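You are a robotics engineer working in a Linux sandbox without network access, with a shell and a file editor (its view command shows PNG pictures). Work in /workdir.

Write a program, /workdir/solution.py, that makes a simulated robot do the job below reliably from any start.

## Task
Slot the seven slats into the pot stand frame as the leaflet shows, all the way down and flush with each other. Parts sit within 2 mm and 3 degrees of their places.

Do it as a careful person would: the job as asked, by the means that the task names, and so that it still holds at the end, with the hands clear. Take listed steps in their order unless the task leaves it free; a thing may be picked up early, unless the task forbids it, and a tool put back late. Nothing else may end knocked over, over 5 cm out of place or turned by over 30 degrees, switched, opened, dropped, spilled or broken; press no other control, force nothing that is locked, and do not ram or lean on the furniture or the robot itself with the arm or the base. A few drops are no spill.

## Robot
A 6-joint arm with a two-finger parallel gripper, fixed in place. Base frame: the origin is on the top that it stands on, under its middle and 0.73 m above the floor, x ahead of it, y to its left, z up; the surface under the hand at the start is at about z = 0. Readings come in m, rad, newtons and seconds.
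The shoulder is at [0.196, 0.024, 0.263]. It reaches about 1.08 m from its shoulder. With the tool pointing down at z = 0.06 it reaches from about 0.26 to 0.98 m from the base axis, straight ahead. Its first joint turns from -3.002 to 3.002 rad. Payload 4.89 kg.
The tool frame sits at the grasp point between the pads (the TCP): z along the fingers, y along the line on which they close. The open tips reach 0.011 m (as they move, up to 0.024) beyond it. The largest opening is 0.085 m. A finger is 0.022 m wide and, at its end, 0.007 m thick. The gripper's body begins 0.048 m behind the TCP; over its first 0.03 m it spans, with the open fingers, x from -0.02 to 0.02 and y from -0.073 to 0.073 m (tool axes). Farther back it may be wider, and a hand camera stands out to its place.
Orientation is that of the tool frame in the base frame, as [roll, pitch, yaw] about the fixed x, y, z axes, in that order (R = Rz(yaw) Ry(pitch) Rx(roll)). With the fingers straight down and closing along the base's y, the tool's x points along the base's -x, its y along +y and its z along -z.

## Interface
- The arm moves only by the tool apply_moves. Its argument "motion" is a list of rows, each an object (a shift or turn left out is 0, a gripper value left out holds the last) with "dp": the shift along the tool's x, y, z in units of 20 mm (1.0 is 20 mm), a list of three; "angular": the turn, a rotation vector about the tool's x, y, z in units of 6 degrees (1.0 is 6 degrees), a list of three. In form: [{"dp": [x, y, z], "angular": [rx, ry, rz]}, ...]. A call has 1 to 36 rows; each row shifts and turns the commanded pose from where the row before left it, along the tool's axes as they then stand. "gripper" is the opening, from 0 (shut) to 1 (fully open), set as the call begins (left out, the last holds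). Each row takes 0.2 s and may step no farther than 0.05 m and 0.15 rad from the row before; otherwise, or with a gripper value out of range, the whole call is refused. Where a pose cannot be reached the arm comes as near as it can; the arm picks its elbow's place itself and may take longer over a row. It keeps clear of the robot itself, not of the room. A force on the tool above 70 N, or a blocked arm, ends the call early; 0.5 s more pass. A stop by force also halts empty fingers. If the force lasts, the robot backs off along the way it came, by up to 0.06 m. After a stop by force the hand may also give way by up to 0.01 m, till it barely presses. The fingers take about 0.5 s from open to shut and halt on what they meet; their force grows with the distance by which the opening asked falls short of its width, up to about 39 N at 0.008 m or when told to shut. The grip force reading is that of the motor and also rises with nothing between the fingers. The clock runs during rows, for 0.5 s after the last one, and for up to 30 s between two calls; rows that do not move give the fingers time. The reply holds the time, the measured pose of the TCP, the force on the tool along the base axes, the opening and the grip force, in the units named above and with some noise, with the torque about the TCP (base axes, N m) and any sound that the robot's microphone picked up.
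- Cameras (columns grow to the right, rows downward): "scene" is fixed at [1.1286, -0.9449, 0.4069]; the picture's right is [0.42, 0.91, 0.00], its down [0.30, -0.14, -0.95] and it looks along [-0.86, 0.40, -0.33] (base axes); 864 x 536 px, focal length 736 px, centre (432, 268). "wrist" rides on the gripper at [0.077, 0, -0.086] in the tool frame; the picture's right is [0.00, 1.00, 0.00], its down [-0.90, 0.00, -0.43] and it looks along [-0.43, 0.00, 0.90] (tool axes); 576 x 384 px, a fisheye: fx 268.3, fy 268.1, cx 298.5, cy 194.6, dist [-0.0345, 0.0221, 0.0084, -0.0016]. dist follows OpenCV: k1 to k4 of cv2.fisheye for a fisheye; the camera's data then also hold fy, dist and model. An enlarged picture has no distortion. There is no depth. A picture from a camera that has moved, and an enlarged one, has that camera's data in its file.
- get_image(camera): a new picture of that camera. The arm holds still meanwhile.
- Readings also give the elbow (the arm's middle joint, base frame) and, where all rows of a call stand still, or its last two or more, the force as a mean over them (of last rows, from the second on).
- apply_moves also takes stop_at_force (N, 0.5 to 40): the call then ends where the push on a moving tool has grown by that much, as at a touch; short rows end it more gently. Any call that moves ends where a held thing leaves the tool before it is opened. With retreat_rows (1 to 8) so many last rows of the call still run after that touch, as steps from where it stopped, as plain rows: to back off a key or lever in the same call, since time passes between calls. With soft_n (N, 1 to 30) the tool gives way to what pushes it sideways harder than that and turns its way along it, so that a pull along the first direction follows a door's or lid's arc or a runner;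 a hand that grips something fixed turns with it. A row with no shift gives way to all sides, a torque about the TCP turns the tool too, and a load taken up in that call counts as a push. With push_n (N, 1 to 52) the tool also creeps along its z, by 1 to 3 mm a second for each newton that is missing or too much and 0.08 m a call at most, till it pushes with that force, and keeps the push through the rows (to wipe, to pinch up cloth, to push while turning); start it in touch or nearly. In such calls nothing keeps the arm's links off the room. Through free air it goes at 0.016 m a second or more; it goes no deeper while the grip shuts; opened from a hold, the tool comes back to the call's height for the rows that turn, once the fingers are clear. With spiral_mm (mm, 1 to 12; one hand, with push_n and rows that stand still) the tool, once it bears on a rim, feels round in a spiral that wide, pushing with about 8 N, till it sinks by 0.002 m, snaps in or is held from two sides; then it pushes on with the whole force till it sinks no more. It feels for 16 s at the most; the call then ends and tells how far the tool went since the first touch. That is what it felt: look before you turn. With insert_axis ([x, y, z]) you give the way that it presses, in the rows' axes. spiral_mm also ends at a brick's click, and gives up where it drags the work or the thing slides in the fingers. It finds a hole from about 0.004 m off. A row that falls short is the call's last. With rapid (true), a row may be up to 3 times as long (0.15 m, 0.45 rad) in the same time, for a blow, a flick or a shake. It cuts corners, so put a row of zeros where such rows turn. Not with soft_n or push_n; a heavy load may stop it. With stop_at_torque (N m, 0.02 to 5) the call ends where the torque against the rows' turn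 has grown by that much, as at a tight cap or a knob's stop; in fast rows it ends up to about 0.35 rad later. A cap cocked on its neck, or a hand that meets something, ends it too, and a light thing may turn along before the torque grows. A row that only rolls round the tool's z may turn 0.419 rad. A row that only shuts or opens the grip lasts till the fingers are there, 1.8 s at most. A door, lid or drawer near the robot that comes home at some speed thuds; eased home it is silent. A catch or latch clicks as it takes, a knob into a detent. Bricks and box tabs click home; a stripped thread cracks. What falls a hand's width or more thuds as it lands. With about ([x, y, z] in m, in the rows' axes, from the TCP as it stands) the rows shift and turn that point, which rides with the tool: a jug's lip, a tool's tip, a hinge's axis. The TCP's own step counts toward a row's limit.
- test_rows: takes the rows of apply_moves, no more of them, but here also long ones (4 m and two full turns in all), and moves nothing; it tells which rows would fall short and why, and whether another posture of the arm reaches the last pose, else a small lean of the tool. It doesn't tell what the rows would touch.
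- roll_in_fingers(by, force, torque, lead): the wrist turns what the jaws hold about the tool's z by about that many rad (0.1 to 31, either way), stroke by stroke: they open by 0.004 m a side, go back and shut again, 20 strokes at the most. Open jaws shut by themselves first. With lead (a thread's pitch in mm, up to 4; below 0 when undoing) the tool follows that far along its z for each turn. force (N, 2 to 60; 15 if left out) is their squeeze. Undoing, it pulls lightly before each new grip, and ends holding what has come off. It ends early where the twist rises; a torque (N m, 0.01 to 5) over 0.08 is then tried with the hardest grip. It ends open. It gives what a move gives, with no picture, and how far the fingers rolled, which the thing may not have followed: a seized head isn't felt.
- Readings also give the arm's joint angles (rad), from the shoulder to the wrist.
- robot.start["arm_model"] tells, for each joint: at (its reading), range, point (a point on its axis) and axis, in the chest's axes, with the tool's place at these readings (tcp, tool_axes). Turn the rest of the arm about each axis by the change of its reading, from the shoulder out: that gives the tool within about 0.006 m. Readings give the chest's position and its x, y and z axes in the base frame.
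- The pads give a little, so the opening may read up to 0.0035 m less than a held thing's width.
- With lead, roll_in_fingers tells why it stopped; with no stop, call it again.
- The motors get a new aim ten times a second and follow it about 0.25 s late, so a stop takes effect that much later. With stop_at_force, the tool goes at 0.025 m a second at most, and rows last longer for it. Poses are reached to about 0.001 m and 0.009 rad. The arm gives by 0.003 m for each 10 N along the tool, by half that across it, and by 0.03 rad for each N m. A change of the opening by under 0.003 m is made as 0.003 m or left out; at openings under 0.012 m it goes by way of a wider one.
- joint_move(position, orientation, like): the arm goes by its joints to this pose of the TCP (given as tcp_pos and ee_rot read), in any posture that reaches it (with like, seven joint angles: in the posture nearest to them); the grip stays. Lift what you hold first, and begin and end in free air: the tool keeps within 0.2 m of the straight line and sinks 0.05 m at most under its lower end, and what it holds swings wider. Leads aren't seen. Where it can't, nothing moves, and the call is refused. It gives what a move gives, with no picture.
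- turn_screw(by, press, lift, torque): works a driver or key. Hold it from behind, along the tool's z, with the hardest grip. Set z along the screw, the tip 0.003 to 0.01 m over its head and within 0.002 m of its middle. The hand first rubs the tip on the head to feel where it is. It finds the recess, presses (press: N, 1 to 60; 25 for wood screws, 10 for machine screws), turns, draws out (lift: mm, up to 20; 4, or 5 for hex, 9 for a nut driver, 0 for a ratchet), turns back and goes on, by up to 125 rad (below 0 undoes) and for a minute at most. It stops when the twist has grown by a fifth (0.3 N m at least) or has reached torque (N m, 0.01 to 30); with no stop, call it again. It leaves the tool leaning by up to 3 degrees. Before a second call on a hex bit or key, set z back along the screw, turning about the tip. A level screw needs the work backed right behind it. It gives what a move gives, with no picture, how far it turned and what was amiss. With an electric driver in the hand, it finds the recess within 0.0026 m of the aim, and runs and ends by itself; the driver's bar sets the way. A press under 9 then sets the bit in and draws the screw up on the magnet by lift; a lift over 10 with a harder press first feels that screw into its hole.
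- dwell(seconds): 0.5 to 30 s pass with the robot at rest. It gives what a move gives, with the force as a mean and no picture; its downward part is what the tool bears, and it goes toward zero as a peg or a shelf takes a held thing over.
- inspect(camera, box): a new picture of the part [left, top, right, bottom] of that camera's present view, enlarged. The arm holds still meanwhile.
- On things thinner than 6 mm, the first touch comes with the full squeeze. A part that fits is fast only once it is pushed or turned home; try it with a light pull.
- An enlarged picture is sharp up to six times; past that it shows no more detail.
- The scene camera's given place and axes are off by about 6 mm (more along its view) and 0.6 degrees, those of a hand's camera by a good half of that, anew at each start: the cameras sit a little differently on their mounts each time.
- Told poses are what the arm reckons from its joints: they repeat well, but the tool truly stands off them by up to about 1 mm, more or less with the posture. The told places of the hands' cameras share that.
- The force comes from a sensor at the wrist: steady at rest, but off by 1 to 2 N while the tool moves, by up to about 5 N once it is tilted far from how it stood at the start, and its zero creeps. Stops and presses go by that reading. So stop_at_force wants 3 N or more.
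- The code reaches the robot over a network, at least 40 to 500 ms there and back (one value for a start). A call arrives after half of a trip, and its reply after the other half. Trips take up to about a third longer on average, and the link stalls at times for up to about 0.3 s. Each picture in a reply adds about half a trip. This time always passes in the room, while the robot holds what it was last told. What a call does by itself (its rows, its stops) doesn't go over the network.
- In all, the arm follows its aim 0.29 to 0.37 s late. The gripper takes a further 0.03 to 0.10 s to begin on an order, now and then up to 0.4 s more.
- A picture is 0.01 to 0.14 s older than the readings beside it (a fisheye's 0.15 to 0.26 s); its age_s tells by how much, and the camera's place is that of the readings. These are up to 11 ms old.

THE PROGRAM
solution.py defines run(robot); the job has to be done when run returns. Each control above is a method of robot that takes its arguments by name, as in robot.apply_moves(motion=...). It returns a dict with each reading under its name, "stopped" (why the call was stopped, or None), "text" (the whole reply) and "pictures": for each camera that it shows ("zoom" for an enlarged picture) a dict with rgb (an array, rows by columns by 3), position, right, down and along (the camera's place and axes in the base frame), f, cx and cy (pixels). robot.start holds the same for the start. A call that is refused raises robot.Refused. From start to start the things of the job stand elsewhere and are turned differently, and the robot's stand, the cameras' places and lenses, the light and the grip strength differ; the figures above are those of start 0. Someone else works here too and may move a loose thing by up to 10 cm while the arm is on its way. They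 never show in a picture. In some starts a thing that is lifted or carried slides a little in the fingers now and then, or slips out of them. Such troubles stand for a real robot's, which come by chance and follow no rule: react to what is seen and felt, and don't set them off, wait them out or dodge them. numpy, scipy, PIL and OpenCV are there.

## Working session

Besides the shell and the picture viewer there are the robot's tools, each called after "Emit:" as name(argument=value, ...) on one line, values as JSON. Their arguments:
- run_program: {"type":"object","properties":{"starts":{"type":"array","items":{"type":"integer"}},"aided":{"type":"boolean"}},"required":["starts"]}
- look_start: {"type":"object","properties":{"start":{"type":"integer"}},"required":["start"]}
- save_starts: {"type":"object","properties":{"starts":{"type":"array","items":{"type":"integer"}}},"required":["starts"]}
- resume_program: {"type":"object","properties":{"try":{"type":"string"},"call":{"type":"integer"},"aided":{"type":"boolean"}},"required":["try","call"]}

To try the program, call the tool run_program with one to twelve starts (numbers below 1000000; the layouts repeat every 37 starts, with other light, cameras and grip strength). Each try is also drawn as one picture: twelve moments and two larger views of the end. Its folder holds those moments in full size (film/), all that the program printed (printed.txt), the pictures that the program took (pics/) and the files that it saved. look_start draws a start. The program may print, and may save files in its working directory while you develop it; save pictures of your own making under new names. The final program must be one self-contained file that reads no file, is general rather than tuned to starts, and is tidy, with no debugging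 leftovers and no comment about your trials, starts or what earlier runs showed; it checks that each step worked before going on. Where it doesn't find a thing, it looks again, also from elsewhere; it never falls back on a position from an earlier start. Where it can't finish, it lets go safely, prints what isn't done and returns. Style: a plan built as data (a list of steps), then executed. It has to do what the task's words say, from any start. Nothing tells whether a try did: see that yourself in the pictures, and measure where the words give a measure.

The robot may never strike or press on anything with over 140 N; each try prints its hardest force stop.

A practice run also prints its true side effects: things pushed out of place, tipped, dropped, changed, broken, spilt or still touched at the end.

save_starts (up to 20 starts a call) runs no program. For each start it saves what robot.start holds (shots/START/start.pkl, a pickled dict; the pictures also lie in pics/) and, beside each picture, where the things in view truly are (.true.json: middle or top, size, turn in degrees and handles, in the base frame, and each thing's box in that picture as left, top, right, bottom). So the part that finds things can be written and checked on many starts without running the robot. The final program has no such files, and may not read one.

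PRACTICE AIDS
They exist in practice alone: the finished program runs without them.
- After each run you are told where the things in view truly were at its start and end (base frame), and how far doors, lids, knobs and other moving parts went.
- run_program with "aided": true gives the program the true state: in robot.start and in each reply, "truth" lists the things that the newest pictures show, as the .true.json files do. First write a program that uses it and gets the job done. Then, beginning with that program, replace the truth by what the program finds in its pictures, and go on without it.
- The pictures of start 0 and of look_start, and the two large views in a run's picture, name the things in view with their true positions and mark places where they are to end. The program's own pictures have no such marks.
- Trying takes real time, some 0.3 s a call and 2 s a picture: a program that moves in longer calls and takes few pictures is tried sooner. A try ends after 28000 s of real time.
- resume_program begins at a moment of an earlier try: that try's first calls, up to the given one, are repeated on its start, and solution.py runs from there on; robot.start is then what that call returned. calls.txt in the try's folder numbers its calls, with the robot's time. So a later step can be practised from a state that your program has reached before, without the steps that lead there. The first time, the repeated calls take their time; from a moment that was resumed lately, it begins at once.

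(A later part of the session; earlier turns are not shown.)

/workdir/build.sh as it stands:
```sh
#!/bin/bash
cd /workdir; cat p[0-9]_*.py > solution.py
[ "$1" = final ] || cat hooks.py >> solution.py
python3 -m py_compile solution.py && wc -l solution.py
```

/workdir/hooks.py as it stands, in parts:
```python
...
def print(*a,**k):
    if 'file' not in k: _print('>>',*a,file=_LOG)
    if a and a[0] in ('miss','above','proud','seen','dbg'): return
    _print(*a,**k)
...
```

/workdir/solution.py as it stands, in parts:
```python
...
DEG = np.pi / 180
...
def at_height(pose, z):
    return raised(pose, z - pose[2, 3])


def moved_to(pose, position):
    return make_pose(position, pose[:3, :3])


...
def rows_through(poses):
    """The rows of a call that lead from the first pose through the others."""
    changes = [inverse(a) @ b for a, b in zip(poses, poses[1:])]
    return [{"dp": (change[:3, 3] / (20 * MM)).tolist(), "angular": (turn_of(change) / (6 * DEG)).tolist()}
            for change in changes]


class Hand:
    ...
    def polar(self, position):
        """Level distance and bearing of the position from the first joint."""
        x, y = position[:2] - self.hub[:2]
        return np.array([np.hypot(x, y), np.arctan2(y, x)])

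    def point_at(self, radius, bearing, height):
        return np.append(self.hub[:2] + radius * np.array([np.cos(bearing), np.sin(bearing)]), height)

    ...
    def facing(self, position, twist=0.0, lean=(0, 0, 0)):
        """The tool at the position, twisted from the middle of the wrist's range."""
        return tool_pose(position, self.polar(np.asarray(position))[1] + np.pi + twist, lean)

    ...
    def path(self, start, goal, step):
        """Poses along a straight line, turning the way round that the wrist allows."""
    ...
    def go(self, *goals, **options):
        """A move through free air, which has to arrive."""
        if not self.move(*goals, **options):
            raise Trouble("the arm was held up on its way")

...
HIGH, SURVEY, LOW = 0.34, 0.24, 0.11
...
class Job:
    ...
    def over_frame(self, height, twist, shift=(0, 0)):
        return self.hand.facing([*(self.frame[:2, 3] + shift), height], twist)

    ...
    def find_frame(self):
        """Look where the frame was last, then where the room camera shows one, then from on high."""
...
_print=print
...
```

```bash
cd /workdir && for s in 3 14 5; do echo "=== $s"; n=$(grep -n "held up" runs/025_start$s/log.txt | head -1 | cut -d: -f1); sed -n "$((n-34)),$((n+3))p" runs/025_start$s/log.txt | grep -v "fit fit_loose\|<lambda>\|<listcomp>" | cut -c1-300; done; grep -c "held up" runs/*/printed.txt | grep -v ":0"
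```

```text
=== 3
= -> insert None
= press Seat(size='long', colour='pale', offset=0.036000000000000004) 0 12 
  #190 419.8 rise z=70.6 lean=0 err [ 0.71 -0.21 -0.3  -0.11 -0.22 -0.19] F [0.2, -0.4, -0.5] M [0.04, 0.02, -0.03] w 18.7  
  #191 421.1 press z=70.6 lean=0 err [ 0.7  -0.43 -0.3  -0.09  0.11 -0.21] F [0.0, -0.4, -0.1] M [0.06, 0.0, -0.02] w 0.0  
  #192 425.3 press z=51.8 lean=0 err [  0.77  -0.51 -11.5   -0.09   0.11  -0.21] F [-0.2, -0.5, 1.9] M [0.04, -0.05, 0.0] w 0.0 NOT-THERE 
= -> press proud -0.5
  #193 426.6 rise z=89.4 lean=0 err [ 0.22  0.35  0.6  -0.09  0.11 -0.21] F [0.7, -1.0, -0.1] M [0.12, 0.08, -0.03] w 0.0  
  #194 428.7 place z=89.4 lean=0 err  F [0.5, -0.7, -0.1] M [0.09, 0.06, -0.04] w 85.1  
      TRUE long pale slat [171, -737, 18] 133.0 0 [0.008, 0.028]
  view 48 place carry_out
    places long pale [(0.77, 133, -772, 132), (0.47, 505, -696, 0), (0.4, 543, -706, 0), (0.34, 553, -874, 159), (0.25, 119, -852, 19), (0.24, 561, -762, 51)]
= look_closely Seat(size='long', colour='pale', offset=-0.036000000000000004) [ 543.72 -706.26   10.      0.      0.      0.  ] False 
  #196 432.4 rise z=109.6 lean=0 err [ 0.09  0.49  0.4  -0.09  0.11 -0.21] F [0.3, -0.6, -0.1] M [0.08, 0.04, -0.03] w 85.1  
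  #197 437.9 travel z=109.4 lean=0 err [-0.18  2.26  0.6   0.21 -0.   -0.38] F [0.0, -0.4, 0.6] M [0.03, 0.0, -0.02] w 85.1  
  view 49 look_along look_closely
    places long pale [(0.29, 597, -746, 36), (0.23, 609, -732, 36), (0.17, 505, -858, 24), (0.15, 583, -830, 171), (0.12, 535, -800, 39), (0.12, 615, -798, 171)]
  #199 440.9 travel z=108.9 lean=0 err [ 0.22  2.06  1.1   0.21 -0.   -0.38] F [0.5, -1.0, 0.7] M [0.13, 0.05, -0.01] w 85.1  
  view 50 look_along look_closely
    places long pale [(0.16, 519, -862, 15), (0.16, 507, -828, 39), (0.16, 587, -824, 171), (0.13, 603, -730, 39), (0.13, 671, -772, 56), (0.13, 505, -874, 15)]
    places long pale [(0.18, 511, -856, 19), (0.17, 501, -826, 39), (0.14, 693, -748, 67), (0.13, 507, -886, 0), (0.13, 573, -826, 176), (0.12, 587, -812, 176)]
    places long pale [(0.2, 493, -824, 48), (0.14, 559, -826, 3), (0.12, 663, -776, 36), (0.12, 519, -834, 24), (0.12, 501, -852, 24), (0.12, 673, -752, 63)]
= -> look_closely None
  #201 447.7 rise z=339.4 lean=0 err [-0.18  1.56  0.6   0.21 -0.   -0.38] F [0.3, -0.3, -0.2] M [0.04, 0.04, -0.02] w 85.1  
  #202 454.6 survey z=340.0 lean=0 err [ 0.79 -0.47  0.   -0.09 -0.11 -0.24] F [1.2, -1.2, 0.3] M [0.18, 0.17, -0.02] w 85.1  
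  view 51 survey find_slat
  #204 459.2 survey z=339.9 lean=0 err [-0.07  0.68  0.1   0.32 -0.23 -0.35] F [0.3, -0.3, 0.2] M [0.03, 0.05, -0.01] w 85.1  
  view 52 survey find_slat
  #206 463.9 survey z=339.7 lean=0 err [-0.17 -0.42  0.3   0.21  0.11 -0.35] F [0.4, -0.6, 0.9] M [0.08, 0.05, -0.02] w 85.1  
  view 53 survey find_slat
    places long pale [(0.75, 103, -748, 132), (0.36, -150, -504, 132), (0.35, 553, -776, 39), (0.28, -4, -726, 15), (0.27, -108, -488, 171), (0.26, -78, -358, 135)]
    places long pale [(0.77, 105, -746, 132), (0.34, -136, -510, 135), (0.3, 541, -772, 39), (0.28, -36, -496, 56), (0.26, -54, -382, 139), (0.25, -98, -496, 171)]
    places long pale [(0.58, 107, -746, 132), (0.34, -48, -394, 139), (0.31, -32, -506, 56), (0.3, -128, -516, 135), (0.26, 595, -704, 51), (0.25, -84, -498, 0)]
= look_closely Seat(size='long', colour='pale', offset=-0.036000000000000004) [ -48.28 -394.26   38.      0.      0.    140.  ] False 
  #208 476.5 travel z=162.9 lean=0 err [-89.97  -8.85 -52.9    0.32  -0.01  -3.07] F [1.1, -0.9, 0.4] M [0.13, 0.15, -0.01] w 85.1 NOT-THERE ['out of reach, approached as far as the arm can: row 25 (row 25: the arm would meet the rob']
>> slot in the second long pale slat: the arm was held up on its way
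  #209 477.4 withdraw z=161.8 lean=0 err [267.4  135.48   1.1    0.3    0.17  19.66] F [0.0, -0.2, 0.6] M [0.0, -0.02, -0.02] w 85.1 NOT-THERE ['out of reach, approached as far as the arm can: row 1 (row 1: the arm would meet the robot']
>> slot in the second long pale slat: the arm was held up on its way
  #210 478.4 withdraw z=161.8 lean=0 err [268.32 133.81   0.     0.3    0.17  19.28] F [-0.3, -0.2, 0.6] M [0.01, -0.06, -0.02] w 85.1 NOT-THERE ['out of reach, approached as far as the arm can: row 1 (row 1: the arm would meet the robot']
=== 14
= -> press proud -0.6
  #225 524.2 rise z=89.9 lean=0 err [ 0.   -0.85  0.1   0.09 -0.11 -0.3 ] F [0.3, 0.6, -0.1] M [-0.07, 0.07, -0.03] w 0.0  
  #226 526.4 place z=89.9 lean=0 err  F [0.4, 0.3, -0.2] M [-0.04, 0.08, -0.02] w 85.2  
      TRUE long pale slat [408, -640, 18] -45.0 0 [0.008, 0.028]
      TRUE short pale slat [369, -652, 18] -135.0 0 [0.008, 0.028]
  view 52 place carry_out
    places short pale [(1.0, 346, -350, 51), (0.9, 238, -542, 127), (0.36, 78, -518, 48), (0.33, 72, -450, 120), (0.31, 676, -792, 39), (0.31, 60, -352, 139)]
= look_closely Seat(size='short', colour='pale', offset=-0.018000000000000002) [ 238.36 -542.8    10.      0.      0.    128.  ] False 
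  #228 532.0 rise z=110.1 lean=0 err [ 0.28 -1.13 -0.1   0.09 -0.11 -0.3 ] F [0.3, 0.8, -0.3] M [-0.1, 0.06, -0.03] w 85.2  
  #229 537.5 travel z=110.0 lean=0 err [ 0.55 -0.96  0.    0.09 -0.   -0.11] F [0.6, 0.7, -0.2] M [-0.08, 0.1, -0.02] w 85.2  
  view 53 look_along look_closely
    places short pale [(1.0, 242, -550, 127), (0.23, 160, -494, 164), (0.15, 230, -536, 123), (0.14, 318, -592, 168), (0.12, 284, -604, 120), (0.11, 254, -564, 135)]
= -> look_closely [ 242.24 -546.46   10.      0.      0.    131.05]
= grasp_points Seat(size='short', colour='pale', offset=-0.018000000000000002) [ 242.24 -546.46   10.      0.      0.    131.05] 
= -> grasp_points [  0. -18.  18. -53.  53.]
= pick Seat(size='short', colour='pale', offset=-0.018000000000000002) [ 242.24 -546.46   10.      0.      0.    131.05] 0.0 
  #231 543.2 pick z=61.3 lean=0 err [ 0.94 -0.69  0.5  -0.15  0.11 -0.05] F [0.6, 0.7, 0.1] M [-0.06, 0.12, -0.02] w 21.2  
  view 54 pick g
    fit pick short pale sup 0.99 [1. 1. 1. 1.] n 187 at [ 241.63 -545.66   10.3     0.      0.    130.97] chg [ 1.   -0.06  0.3   0.    0.   -0.07]
  #233 545.8 pick z=37.1 lean=0 err [ 0.88 -1.02  0.2  -0.3   0.23 -0.16] F [0.2, 0.1, 0.3] M [-0.01, 0.06, -0.03] w 21.2  
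  #234 547.5 close_on z=37.1 lean=0 err  F [0.3, 0.6, 0.8] M [-0.05, 0.08, -0.03] w 12.0  
  #235 549.0 rise z=76.6 lean=0 err [ 1.01 -1.17  0.7   0.06 -0.   -0.16] F [0.0, 0.8, -0.8] M [-0.09, 0.02, -0.03] w 12.0  
= -> pick True
  #236 556.5 travel z=76.1 lean=0 err [-0.18 -0.55  1.    0.03  0.   -0.41] F [0.2, 1.2, -0.1] M [-0.17, 0.05, -0.02] w 12.0  
  #237 557.5 _insert z=100.8 lean=0 err [ 0.43 -0.56  0.3   0.   -0.11  0.  ] F [0.2, 1.0, -0.4] M [-0.13, 0.05, -0.03] w 12.0  
  #238 559.4 _insert z=94.1 lean=33 err [  0.76  -7.85   5.17 -17.34  -0.36  -0.26] F [0.8, 0.7, 0.2] M [-0.07, 0.13, 0.02] w 12.0 NOT-THERE ['out of reach, approached as far as the arm can: row 5 (row 5: joint 3 at its end (1 is at ']
>> slot in the second short pale slat: the arm was held up on its way
  #240 568.6 travel z=77.0 lean=0 err [-0.72  0.57  0.1   0.09  0.34  0.17] F [0.4, 0.3, -0.3] M [-0.03, 0.08, -0.02] w 12.0  
  #241 573.8 lower z=37.0 lean=0 err [ -1.27   0.39 -17.68   0.09   0.34   0.17] F [0.0, 0.0, 0.6] M [-0.04, 0.01, -0.03] w 12.0 NOT-THERE 
  #242 575.1 release z=37.0 lean=0 err  F [0.0, 0.4, 0.2] M [-0.05, 0.05, -0.03] w 20.8  
=== 5
  #418 1043.0 press z=52.0 lean=0 err [  1.06   0.82 -11.7    0.21   0.11   0.02] F [-0.5, 0.3, 2.0] M [0.0, -0.05, 0.01] w 0.0 NOT-THERE 
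= -> press proud -0.3
  #419 1044.6 rise z=89.7 lean=0 err [ 0.11 -0.2   0.3   0.09  0.11  0.02] F [0.0, 0.0, 0.2] M [0.02, 0.0, 0.01] w 0.0  
  #420 1046.8 place z=89.6 lean=0 err  F [-0.2, -0.1, -0.2] M [0.04, -0.02, -0.01] w 84.8  
      TRUE short pale slat [300, -735, 18] 55.0 0 [0.008, 0.028]
  view 87 place carry_out
    places short red [(0.99, 511, -686, 44), (0.87, 175, -614, 44), (0.13, 269, -1078, 100), (0.1, 285, -724, 144), (0.1, 207, -942, 44), (0.1, 255, -1090, 115)]
= look_closely Seat(size='short', colour='red', offset=0.054000000000000006) [ 511.37 -686.28   10.      0.      0.     44.  ] False 
  #422 1053.2 rise z=109.6 lean=0 err [ 0.02 -0.14  0.4   0.09  0.23 -0.38] F [-0.4, -0.4, 0.0] M [0.06, -0.06, -0.01] w 84.8  
  #423 1056.7 travel z=109.8 lean=0 err [ 0.16 -0.7   0.2   0.09 -0.   -0.4 ] F [-0.2, -0.2, 0.7] M [0.04, -0.03, 0.01] w 84.8  
  view 88 look_along look_closely
    places short red [(1.0, 501, -692, 44), (0.08, 515, -680, 48), (0.02, 491, -708, 39), (0.0, 425, -734, 15), (0.0, 533, -678, 28), (0.0, 473, -702, 24)]
= -> look_closely [ 503.23 -688.13   10.      0.      0.     42.52]
= grasp_points Seat(size='short', colour='red', offset=0.054000000000000006) [ 503.23 -688.13   10.      0.      0.     42.52] 
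= -> grasp_points [  0. -18.  18. -53.  53.]
= pick Seat(size='short', colour='red', offset=0.054000000000000006) [ 503.23 -688.13   10.      0.      0.     42.52] 0.0 
  #425 1062.7 pick z=61.2 lean=0 err [ 0.72 -1.28  0.6   0.32 -0.   -0.28] F [-0.4, 0.0, 0.2] M [0.01, -0.06, 0.01] w 21.3  
  view 89 pick g
    fit pick short red sup 0.99 [1. 1. 1. 1.] n 187 at [ 502.04 -688.72    8.79    0.      0.     42.56] chg [-1.28  0.38 -1.21  0.    0.    0.04]
  #427 1065.6 pick z=37.0 lean=0 err [ 0.65 -1.09  0.4  -0.06  0.   -0.52] F [0.0, 0.0, 0.9] M [0.02, -0.01, 0.01] w 21.3  
  #428 1066.9 close_on z=37.0 lean=0 err  F [-0.2, -0.3, 1.0] M [0.06, -0.03, 0.02] w 12.0  
  #429 1068.4 rise z=77.0 lean=0 err [ 0.64 -1.23  0.4  -0.06 -0.   -0.  ] F [-0.6, -0.4, -0.1] M [0.07, -0.08, -0.01] w 12.0  
= -> pick True
  #430 1073.2 travel z=75.3 lean=0 err [ 0.58  0.4   1.7  -0.09  0.   -0.47] F [-1.1, -0.5, -0.2] M [0.09, -0.15, 0.0] w 12.0  
  #431 1074.4 _insert z=99.1 lean=0 err [-0.28 -0.29  1.2  -0.11  0.   -0.4 ] F [0.3, 0.3, -0.4] M [-0.02, 0.04, 0.0] w 12.0  
  #432 1076.4 _insert z=92.3 lean=32 err [  0.81  -6.68   5.43 -17.62  -0.34  -0.39] F [-2.1, 0.8, 1.3] M [-0.18, -0.38, -0.07] w 12.0 NOT-THERE ['out of reach, approached as far as the arm can: row 5 (row 5: joint 3 at its end (1 is at ']
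>> slot in the first short red slat: the arm was held up on its way
  #433 1082.0 travel z=77.2 lean=0 err [-0.47  0.98 -0.2   0.09 -0.23 -0.07] F [-0.4, -0.4, 0.1] M [0.07, -0.05, 0.01] w 12.0  
  #434 1087.4 lower z=37.2 lean=0 err [ -0.67   1.2  -17.9   -0.03  -0.11  -0.07] F [-0.1, -0.3, 1.3] M [0.05, -0.05, 0.01] w 12.0 NOT-THERE 
  #435 1088.7 release z=37.3 lean=0 err  F [-0.1, 0.0, 1.0] M [0.02, -0.01, 0.02] w 20.8  
runs/017_start11/printed.txt:1
runs/017_start12/printed.txt:2
runs/017_start17/printed.txt:1
runs/021_start30/printed.txt:1
runs/021_start31/printed.txt:1
runs/021_start32/printed.txt:1
runs/025_start14/printed.txt:1
runs/025_start3/printed.txt:6
runs/025_start5/printed.txt:1
```

```bash
cd /workdir && n=$(grep -n "INJECT 1" runs/025_start3/log.txt | cut -d: -f1); sed -n "$n,+330p" runs/025_start3/log.txt | grep -v "fit fit_loose\|<lambda>\|<listcomp>\|places long\|rise z\|view \|test every" | cut -c1-200 | head -110; python3 -c "
import json
for t in json.load(open('shots/3/pics/000_wrist.true.json'))['things']+json.load(open('shots/3/pics/000_scene.true.json'))['things']:
    if 'leaflet' in t['name'] or 'chart' in t['name']: print(t)"
```

```text
INJECT 1 (0, 85, 0, 0)
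  #133 288.7 _insert z=73.0 lean=0 err  F [0.3, 0.1, 0.6] M [-0.02, 0.04, -0.02] w 50.0  
  #134 290.0 _insert z=73.1 lean=0 err  F [0.1, -0.1, 0.3] M [0.01, 0.02, -0.01] w 50.0  
  #135 291.3 _insert z=73.0 lean=0 err  F [0.1, 0.0, 0.3] M [0.0, 0.01, -0.01] w 0.0  
>> slot in the first long pale slat: injected drop
  #137 293.9 withdraw z=110.1 lean=0 err [ 0.34  0.53 -0.1   0.09 -0.23 -0.15] F [0.2, -0.3, 0.4] M [0.04, 0.02, -0.01] w 85.1  
  #140 299.8 spot_frame z=239.5 lean=0 err [ 0.8   0.15  0.5   0.02 -0.23 -0.24] F [0.2, -0.4, 0.2] M [0.05, 0.02, -0.03] w 85.1  
      TRUE long pale slat [135, -771, 10] 133.0 0 [0.0, 0.02]
    fit spot_frame frame brown sup 1.00 [1. 1. 1. 1.] n 119 at [ 197.43 -712.36    9.17    0.      0.    132.91] chg [ 2.68 -6.08 -0.83  0.    0.    0.91]
  #142 305.1 survey z=240.2 lean=0 err [ 0.15 -0.92 -0.2  -0.21 -0.11 -0.09] F [0.2, 0.2, 0.0] M [-0.04, 0.01, -0.03] w 85.1  
  #144 309.7 survey z=239.7 lean=0 err [ 0.94  0.16  0.3  -0.09 -0.29 -0.2 ] F [-0.2, -0.5, 0.6] M [0.07, -0.03, -0.01] w 85.1  
  #146 314.4 survey z=239.6 lean=0 err [-0.62  0.73  0.4   0.09  0.23 -0.26] F [0.1, -0.4, 1.0] M [0.05, 0.01, -0.01] w 85.1  
= look_closely Seat(size='long', colour='pale', offset=0.036000000000000004) [ 135.44 -770.47   10.      0.      0.    132.98] True 
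  #148 319.4 travel z=109.9 lean=0 err [ 0.19  0.63  0.1  -0.21  0.   -0.34] F [-0.7, -0.4, 0.9] M [0.05, -0.1, -0.01] w 85.1  
  #151 322.4 travel z=110.0 lean=0 err [-0.59  0.19  0.   -0.21  0.   -0.34] F [0.5, -0.2, 0.5] M [0.04, 0.08, -0.02] w 85.1  
= -> look_closely [ 136.36 -769.71   16.68 -172.59   -0.08  132.85]
= grasp_points Seat(size='long', colour='pale', offset=0.036000000000000004) [ 136.36 -769.71   16.68 -172.59   -0.08  132.85] 
= -> grasp_points [  0. -36.  36. -71.  71.]
= pick Seat(size='long', colour='pale', offset=0.036000000000000004) [ 136.36 -769.71   16.68 -172.59   -0.08  132.85] 0.0 
  #153 331.4 pick z=63.9 lean=0 err [-0.11  0.08  0.1  -0.21  0.   -0.48] F [0.1, -0.4, 1.0] M [0.02, 0.02, 0.0] w 20.3  
    fit pick long pale sup 0.92 [0.44 1.   1.   1.  ] n 239 at [ 134.22 -771.11   15.36 -172.59   -0.08  132.91] chg [ 0.42 -2.33  1.63 -0.    0.   -0.06]
  #155 333.8 pick z=44.1 lean=0 err [-0.38  0.69 -5.    0.    0.11 -0.38] F [0.0, -1.0, 1.9] M [0.09, -0.08, 0.0] w 20.9 NOT-THERE 
= -> pick False
= pick Seat(size='long', colour='pale', offset=0.036000000000000004) [ 136.36 -769.71   16.68 -172.59   -0.08  132.85] -0.036000000000000004 
  #157 338.1 pick z=63.9 lean=0 err [-0.11  0.52  0.05  0.32  0.17  0.04] F [-0.1, 0.1, 0.6] M [-0.02, -0.01, -0.03] w 20.3  
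    fit pick long pale sup 0.93 [0.38 1.   1.   1.  ] n 295 at [ 135.18 -772.26   15.02 -172.59   -0.08  132.9 ] chg [-1.08 -2.36  1.98 -0.    0.   -0.05]
  #159 340.5 pick z=43.8 lean=0 err [ 0.05  1.04 -4.81 -0.    0.17 -0.39] F [0.2, -0.3, 1.5] M [0.1, -0.01, 0.0] w 20.9 NOT-THERE 
= -> pick False
= pick Seat(size='long', colour='pale', offset=0.036000000000000004) [ 136.36 -769.71   16.68 -172.59   -0.08  132.85] 0.036000000000000004 
  #161 346.1 pick z=64.3 lean=0 err [ 0.4  -0.15 -0.26 -0.21  0.   -0.48] F [0.0, -0.6, 0.5] M [0.1, -0.01, 0.01] w 20.3  
    fit pick long pale sup 0.90 [0.62 0.86 1.   0.98] n 208 at [ 133.34 -769.75   15.61 -172.59   -0.08  132.9 ] chg [ 2.01 -2.08  1.35 -0.    0.   -0.05]
  #163 348.5 pick z=44.0 lean=0 err [-0.39  0.22 -5.2   0.    0.11 -0.39] F [0.8, -0.4, 1.0] M [0.04, 0.06, 0.01] w 20.9 NOT-THERE 
= -> pick False
= drag_clear Seat(size='long', colour='pale', offset=0.036000000000000004) [ 136.36 -769.71   16.68 -172.59   -0.08  132.85] 
  #165 351.5 drag_clear z=70.3 lean=0 err [0.62 0.42 0.6  0.32 0.17 0.04] F [-0.1, -0.3, 0.8] M [0.02, -0.03, -0.01] w 0.0  
  #166 356.2 drag_clear z=43.6 lean=0 err [ 0.67 -0.08 -0.7   0.32  0.11  0.04] F [0.0, -0.3, 1.2] M [0.03, -0.04, 0.0] w 0.0 NOT-THERE 
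  slide [ 105.   -746.4    43.4  -179.62   -0.    132.81] [1.5, -2.7, 5.0] None
= -> drag_clear None
= look_closely Seat(size='long', colour='pale', offset=0.036000000000000004) [ 105.   -746.4    10.      0.      0.    132.85] True 
  #169 366.9 travel z=108.5 lean=0 err [ 1.62 -0.58  1.5   0.09 -0.   -0.08] F [0.0, -1.2, 0.3] M [0.17, -0.01, -0.02] w 85.1  
      TRUE long pale slat [103, -749, 10] 133.0 0 [0.0, 0.02]
  #171 369.0 travel z=108.3 lean=0 err [ 1.12 -0.33  1.7   0.09 -0.   -0.08] F [0.2, 0.0, 0.3] M [-0.01, 0.05, -0.02] w 85.1  
= -> look_closely None
= look_closely Seat(size='long', colour='pale', offset=0.036000000000000004) [ 495.43 -694.36   24.      0.      0.      0.  ] True 
  #173 384.4 travel z=108.1 lean=0 err [ 0.73  2.06  1.9   0.03  0.11 -0.38] F [-0.1, -0.4, 0.5] M [0.05, -0.02, 0.0] w 85.1  
  #176 387.4 travel z=108.9 lean=0 err [ 1.33  1.66  1.1   0.03  0.06 -0.38] F [0.1, -1.1, 0.1] M [0.14, -0.01, -0.01] w 85.1  
= -> look_closely [ 503.57 -699.93   10.      0.      0.    177.03]
= grasp_points Seat(size='long', colour='pale', offset=0.036000000000000004) [ 503.57 -699.93   10.      0.      0.    177.03] 
= -> grasp_points [  0. -36.  36. -71.  71.]
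= pick Seat(size='long', colour='pale', offset=0.036000000000000004) [ 503.57 -699.93   10.      0.      0.    177.03] 0.0 
  #178 397.2 pick z=55.4 lean=0 err [ 1.46  1.86  1.9  -0.09  0.23 -0.36] F [-0.2, -0.3, 1.3] M [0.03, -0.04, -0.02] w 21.6  
    fit pick long pale sup 0.98 [1. 1. 1. 1.] n 250 at [ 503.81 -699.63    9.8     0.      0.    176.84] chg [-0.22 -0.32 -0.2   0.    0.   -0.19]
  #180 399.3 pick z=33.3 lean=0 err [ 1.12  0.94  0.9   0.23  0.23 -0.44] F [-0.1, -0.8, 0.9] M [0.1, -0.02, -0.01] w 21.6  
  #181 400.4 close_on z=33.4 lean=0 err  F [0.3, -0.8, 0.9] M [0.07, 0.07, 0.01] w 12.1  
= -> pick True
= insert Seat(size='long', colour='pale', offset=0.036000000000000004) 
  #183 408.4 travel z=73.3 lean=0 err [ 0.85 -0.3   0.09 -0.09  0.12 -0.3 ] F [0.0, -0.2, 0.2] M [0.02, 0.01, -0.01] w 12.1  
  #184 410.1 sight_seat z=67.2 lean=0 err [ 0.8   0.34  0.19 -0.09  0.12 -0.3 ] F [-0.3, -0.6, 0.8] M [0.08, -0.04, 0.0] w 12.1  
      TRUE long pale slat [171, -736, 44] 133.0 0 [0.034, 0.054]
    fit sight_seat long pale sup 0.78 [1.   1.   1.   0.99] n 197 at [ 170.73 -736.02   43.69   -0.17    0.15  133.28] chg [-0.    0.05 -0.11 -0.08  0.26  0.07]
    fit sight_seat frame brown sup 1.00 [1. 1. 1. 1.] n 256 at [ 197.72 -712.26   10.04    0.      0.    133.01] chg [-0.13 -0.28  0.04  0.    0.    0.1 ]
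  #186 412.0 line_up z=56.2 lean=0 err [ 0.84 -0.11  0.54 -0.15 -0.03 -0.57] F [0.2, -0.3, 0.6] M [0.04, 0.02, 0.0] w 12.1  
  #187 413.5 line_up z=56.7 lean=0 err [ 0.53  0.44  0.21  0.17  0.06 -0.19] F [0.4, -0.6, 0.7] M [0.06, 0.03, -0.01] w 12.1  
  #188 417.6 insert z=43.5 lean=0 err [ 0.7  -0.35 -1.75  0.17  0.47 -0.2 ] F [0.3, 0.4, 4.4] M [0.29, 0.15, 0.0] w 12.1  
  #189 418.7 release z=42.0 lean=0 err  F [0.5, -0.2, 0.7] M [0.02, 0.05, -0.01] w 18.7  
= -> insert None
= press Seat(size='long', colour='pale', offset=0.036000000000000004) 0 12 
  #191 421.1 press z=70.6 lean=0 err [ 0.7  -0.43 -0.3  -0.09  0.11 -0.21] F [0.0, -0.4, -0.1] M [0.06, 0.0, -0.02] w 0.0  
  #192 425.3 press z=51.8 lean=0 err [  0.77  -0.51 -11.5   -0.09   0.11  -0.21] F [-0.2, -0.5, 1.9] M [0.04, -0.05, 0.0] w 0.0 NOT-THERE 
= -> press proud -0.5
  #194 428.7 place z=89.4 lean=0 err  F [0.5, -0.7, -0.1] M [0.09, 0.06, -0.04] w 85.1  
      TRUE long pale slat [171, -737, 18] 133.0 0 [0.008, 0.028]
= look_closely Seat(size='long', colour='pale', offset=-0.036000000000000004) [ 543.72 -706.26   10.      0.      0.      0.  ] False 
  #197 437.9 travel z=109.4 lean=0 err [-0.18  2.26  0.6   0.21 -0.   -0.38] F [0.0, -0.4, 0.6] M [0.03, 0.0, -0.02] w 85.1  
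  #199 440.9 travel z=108.9 lean=0 err [ 0.22  2.06  1.1   0.21 -0.   -0.38] F [0.5, -1.0, 0.7] M [0.13, 0.05, -0.01] w 85.1  
= -> look_closely None
  #202 454.6 survey z=340.0 lean=0 err [ 0.79 -0.47  0.   -0.09 -0.11 -0.24] F [1.2, -1.2, 0.3] M [0.18, 0.17, -0.02] w 85.1  
  #204 459.2 survey z=339.9 lean=0 err [-0.07  0.68  0.1   0.32 -0.23 -0.35] F [0.3, -0.3, 0.2] M [0.03, 0.05, -0.01] w 85.1  
  #206 463.9 survey z=339.7 lean=0 err [-0.17 -0.42  0.3   0.21  0.11 -0.35] F [0.4, -0.6, 0.9] M [0.08, 0.05, -0.02] w 85.1  
= look_closely Seat(size='long', colour='pale', offset=-0.036000000000000004) [ -48.28 -394.26   38.      0.      0.    140.  ] False 
  #208 476.5 travel z=162.9 lean=0 err [-89.97  -8.85 -52.9    0.32  -0.01  -3.07] F [1.1, -0.9, 0.4] M [0.13, 0.15, -0.01] w 85.1 NOT-THERE ['out of reach, approached as far as the arm can: row 25 (r
>> slot in the second long pale slat: the arm was held up on its way
  #209 477.4 withdraw z=161.8 lean=0 err [267.4  135.48   1.1    0.3    0.17  19.66] F [0.0, -0.2, 0.6] M [0.0, -0.02, -0.02] w 85.1 NOT-THERE ['out of reach, approached as far as the arm can: row 1 (
>> slot in the second long pale slat: the arm was held up on its way
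  #210 478.4 withdraw z=161.8 lean=0 err [268.32 133.81   0.     0.3    0.17  19.28] F [-0.3, -0.2, 0.6] M [0.01, -0.06, -0.02] w 85.1 NOT-THERE ['out of reach, approached as far as the arm can: row 1
>> slot in the second long pale slat: the arm was held up on its way
  #211 479.2 withdraw z=161.8 lean=0 err [268.31 133.82   0.     0.3    0.17  19.28] F [-0.3, -0.2, 0.6] M [0.0, -0.05, -0.02] w 85.1 NOT-THERE ['out of reach, approached as far as the arm can: row 1 
>> slot in the second long pale slat: the arm was held up on its way
  #212 480.1 withdraw z=161.8 lean=0 err [268.31 133.82   0.     0.3    0.17  19.28] F [-0.1, -0.3, 0.4] M [0.02, -0.03, -0.02] w 85.1 NOT-THERE ['out of reach, approached as far as the arm can: row 1
>> slot in the second long pale slat: the arm was held up on its way
  #213 481.1 withdraw z=161.8 lean=0 err [268.31 133.82   0.     0.3    0.17  19.28] F [0.1, 0.0, 0.4] M [-0.02, 0.01, -0.02] w 85.1 NOT-THERE ['out of reach, approached as far as the arm can: row 1 (
>> slot in the second long pale slat: the arm was held up on its way
  #214 482.0 withdraw z=161.8 lean=0 err [268.31 133.82   0.     0.3    0.17  19.28] F [0.0, -0.2, 0.3] M [0.0, -0.01, -0.02] w 85.1 NOT-THERE ['out of reach, approached as far as the arm can: row 1 (
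>> Not done: slot in the second long pale slat; slot in the first short pale slat; slot in the second short pale slat; slot in the first short red slat; slot in the second short red slat; check the fi
```

View /workdir/runs/025_start3/film.png

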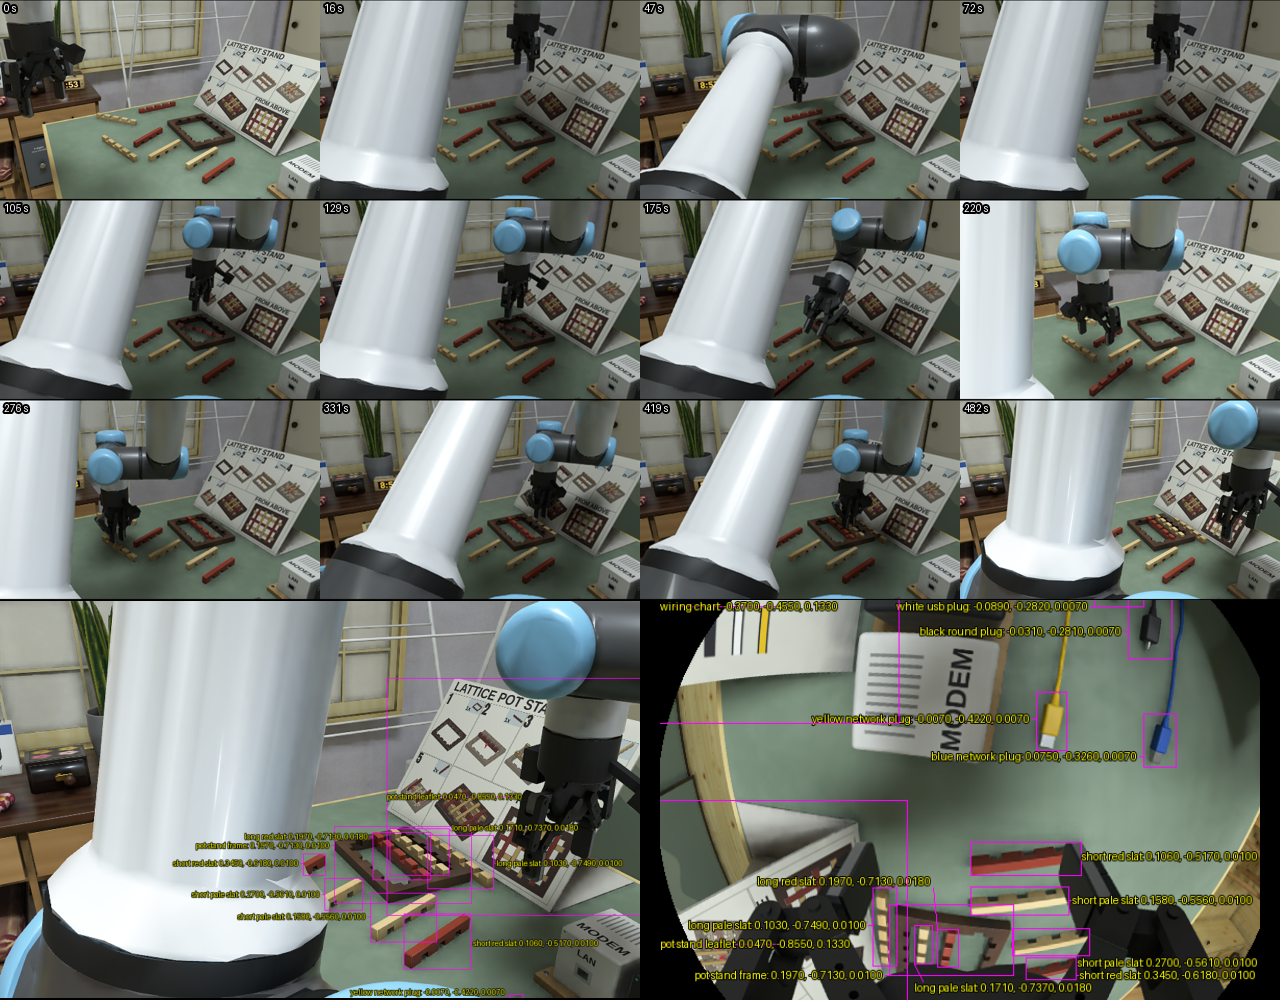

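```bash
cd /workdir && ls runs/025_start3; sed -n 205,211p runs/025_start3/calls.txt | cut -c1-700; grep -rh "meet the robot" runs/*/log.txt | cut -c1-330 | sort | uniq | head -30; grep -rl "meet the robot" runs/*/ | head -20
```

```text
calls.txt
film
film.png
log.txt
pics
printed.txt
rec.pkl
solution.py
205 459.3 s get_image
206 463.9 s apply_moves
207 464.0 s get_image
208 476.5 s apply_moves
209 477.4 s apply_moves
210 478.4 s apply_moves
211 479.2 s apply_moves
  #1 1.4 rise z=226.2 lean=0 err [ -0.83   0.39 113.8    0.     0.    -0.  ] F [-0.3, -0.1, 0.0] M [0.01, -0.06, -0.01] w 85.1 NOT-THERE ['out of reach, approached as far as the arm can: row 1 (row 1: the arm would meet the robot']
  #13 10.4 rise z=226.2 lean=0 err [ -0.23   0.3  113.8    0.     0.    -0.  ] F [-0.1, -0.3, -0.1] M [0.03, -0.02, -0.01] w 85.1 NOT-THERE ['out of reach, approached as far as the arm can: row 1 (row 1: the arm would meet the robot']
  #13 11.2 spot_frame z=349.5 lean=0 err [  52.38 -442.23   -9.5    -0.09   -0.09  -69.97] F [-0.2, 0.1, 0.0] M [-0.03, -0.01, 0.0] w 85.2 NOT-THERE ['out of reach, approached as far as the arm can: row 1 (row 1: the arm would meet the robot']
  #15 12.6 spot_frame z=226.2 lean=0 err [  63.15 -494.72  113.8     0.2     0.    -72.66] F [-0.3, 0.0, -0.2] M [0.0, -0.05, 0.0] w 85.1 NOT-THERE ['out of reach, approached as far as the arm can: row 1 (row 1: the arm would meet the robot']
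  #15 13.0 spot_frame z=349.5 lean=0 err [  33.33 -449.21   -9.5    -0.09   -0.09  -69.35] F [-0.1, 0.3, 0.2] M [-0.05, 0.01, 0.0] w 85.2 NOT-THERE ['out of reach, approached as far as the arm can: row 1 (row 1: the arm would meet the robot']
  #17 14.2 spot_frame z=226.2 lean=0 err [  79.17 -494.98  113.8     0.2     0.    -72.63] F [-0.3, -0.1, -0.2] M [0.01, -0.05, -0.01] w 85.1 NOT-THERE ['out of reach, approached as far as the arm can: row 1 (row 1: the arm would meet the robot']
  #17 14.7 spot_frame z=349.5 lean=0 err [  30.62 -419.62   -9.5    -0.09   -0.08  -71.95] F [-0.2, 0.1, 0.0] M [-0.02, -0.01, 0.0] w 85.2 NOT-THERE ['out of reach, approached as far as the arm can: row 1 (row 1: the arm would meet the robot']
  #19 15.8 spot_frame z=226.2 lean=0 err [  42.14 -489.99  113.8     0.2     0.    -73.09] F [-0.1, -0.3, -0.1] M [0.03, -0.03, -0.01] w 85.1 NOT-THERE ['out of reach, approached as far as the arm can: row 1 (row 1: the arm would meet the robot']
  #192 397.4 rise z=115.6 lean=0 err [ 0.36 -0.21  4.4  -0.09 -0.11 -0.82] F [-1.9, 0.6, -0.3] M [-0.08, -0.27, 0.01] w 84.7  ['out of reach, approached as far as the arm can: row 1 (row 1: the arm would meet the robot']
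  #197 400.3 rise z=115.6 lean=0 err [  0.36  -0.21 124.4   -0.09  -0.11  -0.82] F [-1.9, 0.7, 0.1] M [-0.1, -0.26, 0.0] w 84.7 NOT-THERE ['out of reach, approached as far as the arm can: row 1 (row 1: the arm would meet the robot']
  #2 2.5 spot_frame z=349.5 lean=0 err [  52.36 -441.81   -9.5    -0.02    0.01  -69.97] F [-0.3, 0.2, 0.0] M [-0.03, -0.02, 0.0] w 85.2 NOT-THERE ['out of reach, approached as far as the arm can: row 1 (row 1: the arm would meet the robot']
  #207 430.2 rise z=111.5 lean=0 err [-0.34 -0.26  8.5  -0.    0.11  0.  ] F [-1.5, 1.2, -0.5] M [-0.17, -0.23, -0.01] w 84.7 NOT-THERE ['out of reach, approached as far as the arm can: row 1 (row 1: the arm would meet the robot']
  #209 477.4 withdraw z=161.8 lean=0 err [267.4  135.48   1.1    0.3    0.17  19.66] F [0.0, -0.2, 0.6] M [0.0, -0.02, -0.02] w 85.1 NOT-THERE ['out of reach, approached as far as the arm can: row 1 (row 1: the arm would meet the robot']
  #210 478.4 withdraw z=161.8 lean=0 err [268.32 133.81   0.     0.3    0.17  19.28] F [-0.3, -0.2, 0.6] M [0.01, -0.06, -0.02] w 85.1 NOT-THERE ['out of reach, approached as far as the arm can: row 1 (row 1: the arm would meet the robot']
  #211 479.2 withdraw z=161.8 lean=0 err [268.31 133.82   0.     0.3    0.17  19.28] F [-0.3, -0.2, 0.6] M [0.0, -0.05, -0.02] w 85.1 NOT-THERE ['out of reach, approached as far as the arm can: row 1 (row 1: the arm would meet the robot']
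  #212 433.1 rise z=111.5 lean=0 err [  0.07  -0.39 128.5   -0.     0.11   0.  ] F [-1.3, 1.1, -0.4] M [-0.15, -0.18, 0.0] w 84.7 NOT-THERE ['out of reach, approached as far as the arm can: row 1 (row 1: the arm would meet the robot']
  #212 480.1 withdraw z=161.8 lean=0 err [268.31 133.82   0.     0.3    0.17  19.28] F [-0.1, -0.3, 0.4] M [0.02, -0.03, -0.02] w 85.1 NOT-THERE ['out of reach, approached as far as the arm can: row 1 (row 1: the arm would meet the robot']
  #213 481.1 withdraw z=161.8 lean=0 err [268.31 133.82   0.     0.3    0.17  19.28] F [0.1, 0.0, 0.4] M [-0.02, 0.01, -0.02] w 85.1 NOT-THERE ['out of reach, approached as far as the arm can: row 1 (row 1: the arm would meet the robot']
  #214 482.0 withdraw z=161.8 lean=0 err [268.31 133.82   0.     0.3    0.17  19.28] F [0.0, -0.2, 0.3] M [0.0, -0.01, -0.02] w 85.1 NOT-THERE ['out of reach, approached as far as the arm can: row 1 (row 1: the arm would meet the robot']
  #3 3.8 spot_frame z=226.2 lean=0 err [  63.15 -494.72  113.8     0.2     0.    -72.66] F [-0.1, -0.1, -0.1] M [0.02, -0.03, -0.01] w 85.1 NOT-THERE ['out of reach, approached as far as the arm can: row 1 (row 1: the arm would meet the robot']
  #4 4.2 spot_frame z=349.5 lean=0 err [  33.33 -449.21   -9.5    -0.09   -0.09  -69.35] F [-0.3, 0.3, -0.1] M [-0.05, -0.02, 0.0] w 85.2 NOT-THERE ['out of reach, approached as far as the arm can: row 1 (row 1: the arm would meet the robot']
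  #5 5.4 spot_frame z=226.2 lean=0 err [  79.17 -494.98  113.8     0.2     0.    -72.63] F [-0.2, -0.1, -0.1] M [0.01, -0.04, 0.0] w 85.1 NOT-THERE ['out of reach, approached as far as the arm can: row 1 (row 1: the arm would meet the robot']
  #6 5.9 spot_frame z=349.5 lean=0 err [  30.62 -419.62   -9.5    -0.09   -0.08  -71.95] F [-0.2, 0.7, 0.0] M [-0.1, -0.01, 0.0] w 85.2 NOT-THERE ['out of reach, approached as far as the arm can: row 1 (row 1: the arm would meet the robot']
  #7 7.0 spot_frame z=226.2 lean=0 err [  42.14 -489.99  113.8     0.2     0.    -73.09] F [-0.3, -0.2, -0.3] M [0.03, -0.05, 0.0] w 85.1 NOT-THERE ['out of reach, approached as far as the arm can: row 1 (row 1: the arm would meet the robot']
  #77 161.6 turn_over z=161.5 lean=45 err [-11.05 -18.72  11.19 -52.77   0.22 -52.57] F [-1.1, -3.8, 0.5] M [0.43, 0.02, 0.41] w 44.9 NOT-THERE ['out of reach, approached as far as the arm can: row 4 (row 4: the arm would meet the robot']
  test would fall short: row 1 (row 1: the arm would meet the robot's body; short by 0.112 m and 0.0 rad; another posture of the arm reaches the last pose)
  test would fall short: row 1 (row 1: the arm would meet the robot's body; short by 0.113 m and 0.0 rad; no clear posture reaches the last pose from here; it does with the tool turned by [0.0, 0.524, 0.0] r
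  test would fall short: row 1 (row 1: the arm would meet the robot's body; short by 0.114 m and 0.0 rad; no clear posture reaches the last pose from here; it does with the tool turned by [0.0, 0.262, 0.0] r
  test would fall short: row 1 (row 1: the arm would meet the robot's body; short by 0.118 m and 0.0 rad; no clear posture reaches the last pose from here)
  test would fall short: row 1 (row 1: the arm would meet the robot's body; short by 0.128 m and 0.0 rad; no clear posture reaches the last pose from here)
runs/017_start12/log.txt
runs/017_start18/log.txt
runs/017_start21/log.txt
runs/018_start21/printed.txt
runs/019_start21/log.txt
runs/020_start26/log.txt
runs/020_start28/log.txt
runs/020_start29/log.txt
runs/021_start28/log.txt
runs/021_start30/log.txt
runs/021_start31/log.txt
runs/023_start22/log.txt
runs/024_start14/log.txt
runs/024_start19/log.txt
runs/024_start3/log.txt
runs/024_start9/log.txt
runs/025_start27/log.txt
runs/025_start3/log.txt
```

```bash
cd /workdir && ls; cat runs/018_start21/printed.txt | cut -c1-220 | head -60; tail -40 runs/018_start21/solution.py; grep -n -B6 -A3 "meet the robot" runs/023_start22/log.txt | cut -c1-260 | head -40
```

```text
__pycache__
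bak
build.sh
clear_probe.py
col.py
col2.npy
col2.py
col3.py
dev.py
exp_ins.py
exp_play.py
exp_start.py
hooks.py
inject.py
lib0.py
meas.py
mkinj.sh
old
p1_geometry.py
p2_old.txt
p2_vision.py
p3_hand.py
p4_job.py
pics
reach.py
runs
shots
show.py
solution.py
start0
stat.sh
t1.py
t10.py
t11.py
t12.py
t13.py
t14.py
t15.py
t16.py
t17.py
t18.py
t19.py
t2.py
t20.py
t21.py
t22.py
t23.py
t24.py
t25.py
t26.py
t27.py
t28.py
t29.py
t3.py
t4.py
t5.py
t6.py
t7.py
t8.py
t9.py
viz
zero every row is in reach
up would fall short: row 1 (row 1: the arm would meet the robot's body; short by 0.025 m and 0.0 rad; no clear posture reaches the last pose from here; it does with the tool turned by [0.0, 0.262, 0.0] rad about the base
down every row is in reach
out every row is in reach
inn would fall short: row 1 (row 1: the arm would meet the robot's body; short by 0.029 m and 0.0 rad; no clear posture reaches the last pose from here; it does with the tool turned by [0.192, 0.192, 0.0] rad about the b
side every row is in reach
side5 every row is in reach
side10 every row is in reach
back would fall short: row 1 (row 1: the arm would meet the robot's body; short by 0.026 m and 0.0 rad; no clear posture reaches the last pose from here; it does with the tool turned by [0.192, 0.192, 0.0] rad about the 
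upside every row is in reach
    _log('    fit',_who(),shape,colour,'sup %.2f'%f.support,f.sides,'n',sum(len(e.points) for e in f.edges),'at',_p6(f.pose),'chg',_p6(inverse(guess)@f.pose))
    return f
_fm=fit_mount
def fit_mount(views,frame):
    m,f=_fm(views,frame); _log('  mount',_p6(m),'frame',_p6(f))
    for v in views: _REC[v.n]['pose']=v.pose
    return m,f
_sp=slat_places
def slat_places(top,size,colour,*a,**k):
    o=_sp(top,size,colour,*a,**k); _log('    places',size,colour,[(round(s,2),*[int(x) for x in _p6(p)[[0,1,5]]]) for s,p in o]); return o
class _Spy:
    def __init__(s,r): s.r=r; s.start=r.start; s.Refused=r.Refused; s.last={}; s.calls=0
    def __getattr__(s,n):
        f=getattr(s.r,n)
        def g(**k):
            o=f(**k); s.calls+=1; _CALL[0]=s.calls
            if n in('inspect','get_image'):
                _TRUTH[0]=o.get('truth')
                for t in (o.get('truth') or []):
                    if 'slat' in t['name'] or 'frame' in t['name']:
                        key=(t['name'],tuple(t['centre']),t['yaw'],t['tilt'])
                        if key not in s.last: _log('      TRUE',t['name'],[round(x*1000) for x in t['centre']],t['yaw'],t['tilt'],t['foot_top_z'])
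                        s.last[key]=1
            return o
        return g
_CALL=[0]; _TRUTH=[None]
_run=run
def run(robot):
    try: _run(_Spy(robot))
    except Exception: _log(traceback.format_exc()); raise
    finally: pickle.dump(_REC,open('rec.pkl','wb'))

def run(robot):
    hand=Hand(robot); P=hand.pose
    out=hand.outward(P[:3,3]); side=np.cross([0,0,1],out)
    def rows(ds): return [{'dp':(P[:3,:3].T@d/0.02).tolist()} for d in ds]
    up=np.array([0,0,1.])
    for name,d in dict(zero=0*up,up=.03*up,down=-.03*up,out=.03*out,inn=-.03*out,side=.03*side,side5=.049*side,side10=.1*side,back=-.03*side,upside=.03*up+.03*side).items():
        r=robot.test_rows(motion=rows([d]))
        _print(name,r['text'][:330].replace('\n',' | '))
32-    fit calibrate frame brown sup 1.00 [1. 1. 1. 1.] n 260 at [ 222.36 -734.49    9.95    0.      0.    129.49] chg [ 0.24 -0.03 -0.1   0.    0.   -0.03]
33-    fit calibrate frame brown sup 1.00 [1. 1. 1. 1.] n 285 at [ 222.54 -734.83    9.88    0.      0.    129.48] chg [-0.14  0.04 -0.16  0.    0.   -0.03]
34-    fit calibrate frame brown sup 0.95 [0.69 1.   1.   0.98] n 244 at [ 222.38 -734.78   10.11    0.      0.    129.48] chg [ 0.    0.13  0.07  0.    0.   -0.03]
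35-    fit calibrate frame brown sup 0.99 [1. 1. 1. 1.] n 299 at [ 222.6  -734.66   10.23    0.      0.    129.55] chg [-0.05 -0.11  0.18  0.    0.    0.04]
36-    fit calibrate frame brown sup 1.00 [1. 1. 1. 1.] n 154 at [ 222.57 -734.68    9.94    0.      0.    129.66] chg [-0.05 -0.08 -0.1   0.    0.    0.15]
37-= find_clearing long 
38:  test would fall short: row 9, 10 (row 9: the arm would meet the robot's body; short by 0.008 m and 0.419 rad; another posture of the arm reaches the last pose)
39:  test would fall short: row 9, 10, 11 (row 9: the arm would meet the robot's body; short by 0.014 m and 0.768 rad; another posture of the arm reaches the last pose)
40:  test would fall short: row 9, 10 (row 9: the arm would meet the robot's body; short by 0.008 m and 0.436 rad; another posture of the arm reaches the last pose)
41:  test would fall short: row 9, 10, 11 (row 9: the arm would meet the robot's body; short by 0.014 m and 0.75 rad; another posture of the arm reaches the last pose)
42:  test would fall short: row 9, 10 (row 9: the arm would meet the robot's body; short by 0.012 m and 0.663 rad; another posture of the arm reaches the last pose)
43:  test would fall short: row 9, 10, 11, 12, 13, 14, 15 (row 9: the arm would meet the robot's body; short by 0.016 m and 0.855 rad; another posture of the arm reaches the last pose)
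44:  test would fall short: row 9 (row 9: the arm would meet the robot's body; short by 0.001 m and 0.07 rad; another posture of the arm reaches the last pose)
45:  test would fall short: row 9, 10 (row 9: the arm would meet the robot's body; short by 0.003 m and 0.175 rad; another posture of the arm reaches the last pose)
46:  test would fall short: row 9, 10 (row 9: the arm would meet the robot's body; short by 0.014 m and 0.785 rad; another posture of the arm reaches the last pose)
47-  test every row is in reach
48-  test would fall short: row 1 (row 1: joint 3 at its end (1 is at the shoulder); short by 0.017 m and 0.14 rad; another posture of the arm reaches the last pose)
49:  test would fall short: row 9, 10 (row 9: the arm would meet the robot's body; short by 0.008 m and 0.454 rad; another posture of the arm reaches the last pose)
50-  test every row is in reach
51-  test every row is in reach
52-= -> find_clearing [ 283.84 -599.62   10.      0.      0.    -39.54]
53-CLEARING long [ 0.64 -1.21] 0.039319452 0.17815512
54-= find_clearing short 
55:  test would fall short: row 9, 10 (row 9: the arm would meet the robot's body; short by 0.009 m and 0.489 rad; another posture of the arm reaches the last pose)
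56:  test would fall short: row 9, 10, 11 (row 9: the arm would meet the robot's body; short by 0.014 m and 0.785 rad; another posture of the arm reaches the last pose)
57:  test would fall short: row 9, 10 (row 9: the arm would meet the robot's body; short by 0.008 m and 0.454 rad; another posture of the arm reaches the last pose)
58:  test would fall short: row 9, 10, 11 (row 9: the arm would meet the robot's body; short by 0.015 m and 0.803 rad; another posture of the arm reaches the last pose)
59:  test would fall short: row 9, 10 (row 9: the arm would meet the robot's body; short by 0.01 m and 0.541 rad; another posture of the arm reaches the last pose)
60:  test would fall short: row 9, 10, 11 (row 9: the arm would meet the robot's body; short by 0.015 m and 0.838 rad; another posture of the arm reaches the last pose)
61:  test would fall short: row 9, 10 (row 9: the arm would meet the robot's body; short by 0.003 m and 0.157 rad; another posture of the arm reaches the last pose)
62:  test would fall short: row 9, 10 (row 9: the arm would meet the robot's body; short by 0.004 m and 0.192 rad; another posture of the arm reaches the last pose)
63:  test would fall short: row 9, 10 (row 9: the arm would meet the robot's body; short by 0.012 m and 0.681 rad; another posture of the arm reaches the last pose)
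64-  test every row is in reach
65-  test every row is in reach
66-= -> find_clearing [ 403.62 -539.99   10.      0.      0.    -42.54]
```

```bash
cd /workdir && ./build.sh && cat >> solution.py <<'P'

def run(robot):
    job=Job(robot); job.find_frame(); hand=job.hand
    hand.go(job.over_frame(LOW,0))
    _print('frame',hand.polar(job.frame[:3,3]))
    def test(*goals):
        poses=[hand.aim]
        for g in goals: poses+=hand.path(poses[-1],g,0.1)
        k=int(np.ceil(len(poses)/34)); poses=[poses[0]]+poses[:0:-k][::-1]
        t=robot.test_rows(motion=rows_through(poses))['text']
        return '.' if 'every row' in t else 'B' if 'meet the robot' in t else 'J'
    for z in (LOW,0.24):
        _print('z',z,'bearings -120..-10')
        for r in (0.34,0.40,0.46,0.52,0.58):
            line=''
            for b in range(-120,-9,10):
                for tw in (-90,0,90):
                    g=hand.facing(hand.point_at(r,b*DEG,z),tw*DEG)
                    line+=test(moved_to(g,[*job.frame[:2,3],z]),g,*([at_height(g,0.033)] if z==LOW else []))
                line+=' '
            _print(r,line)
P
```

```text
1450 solution.py
```

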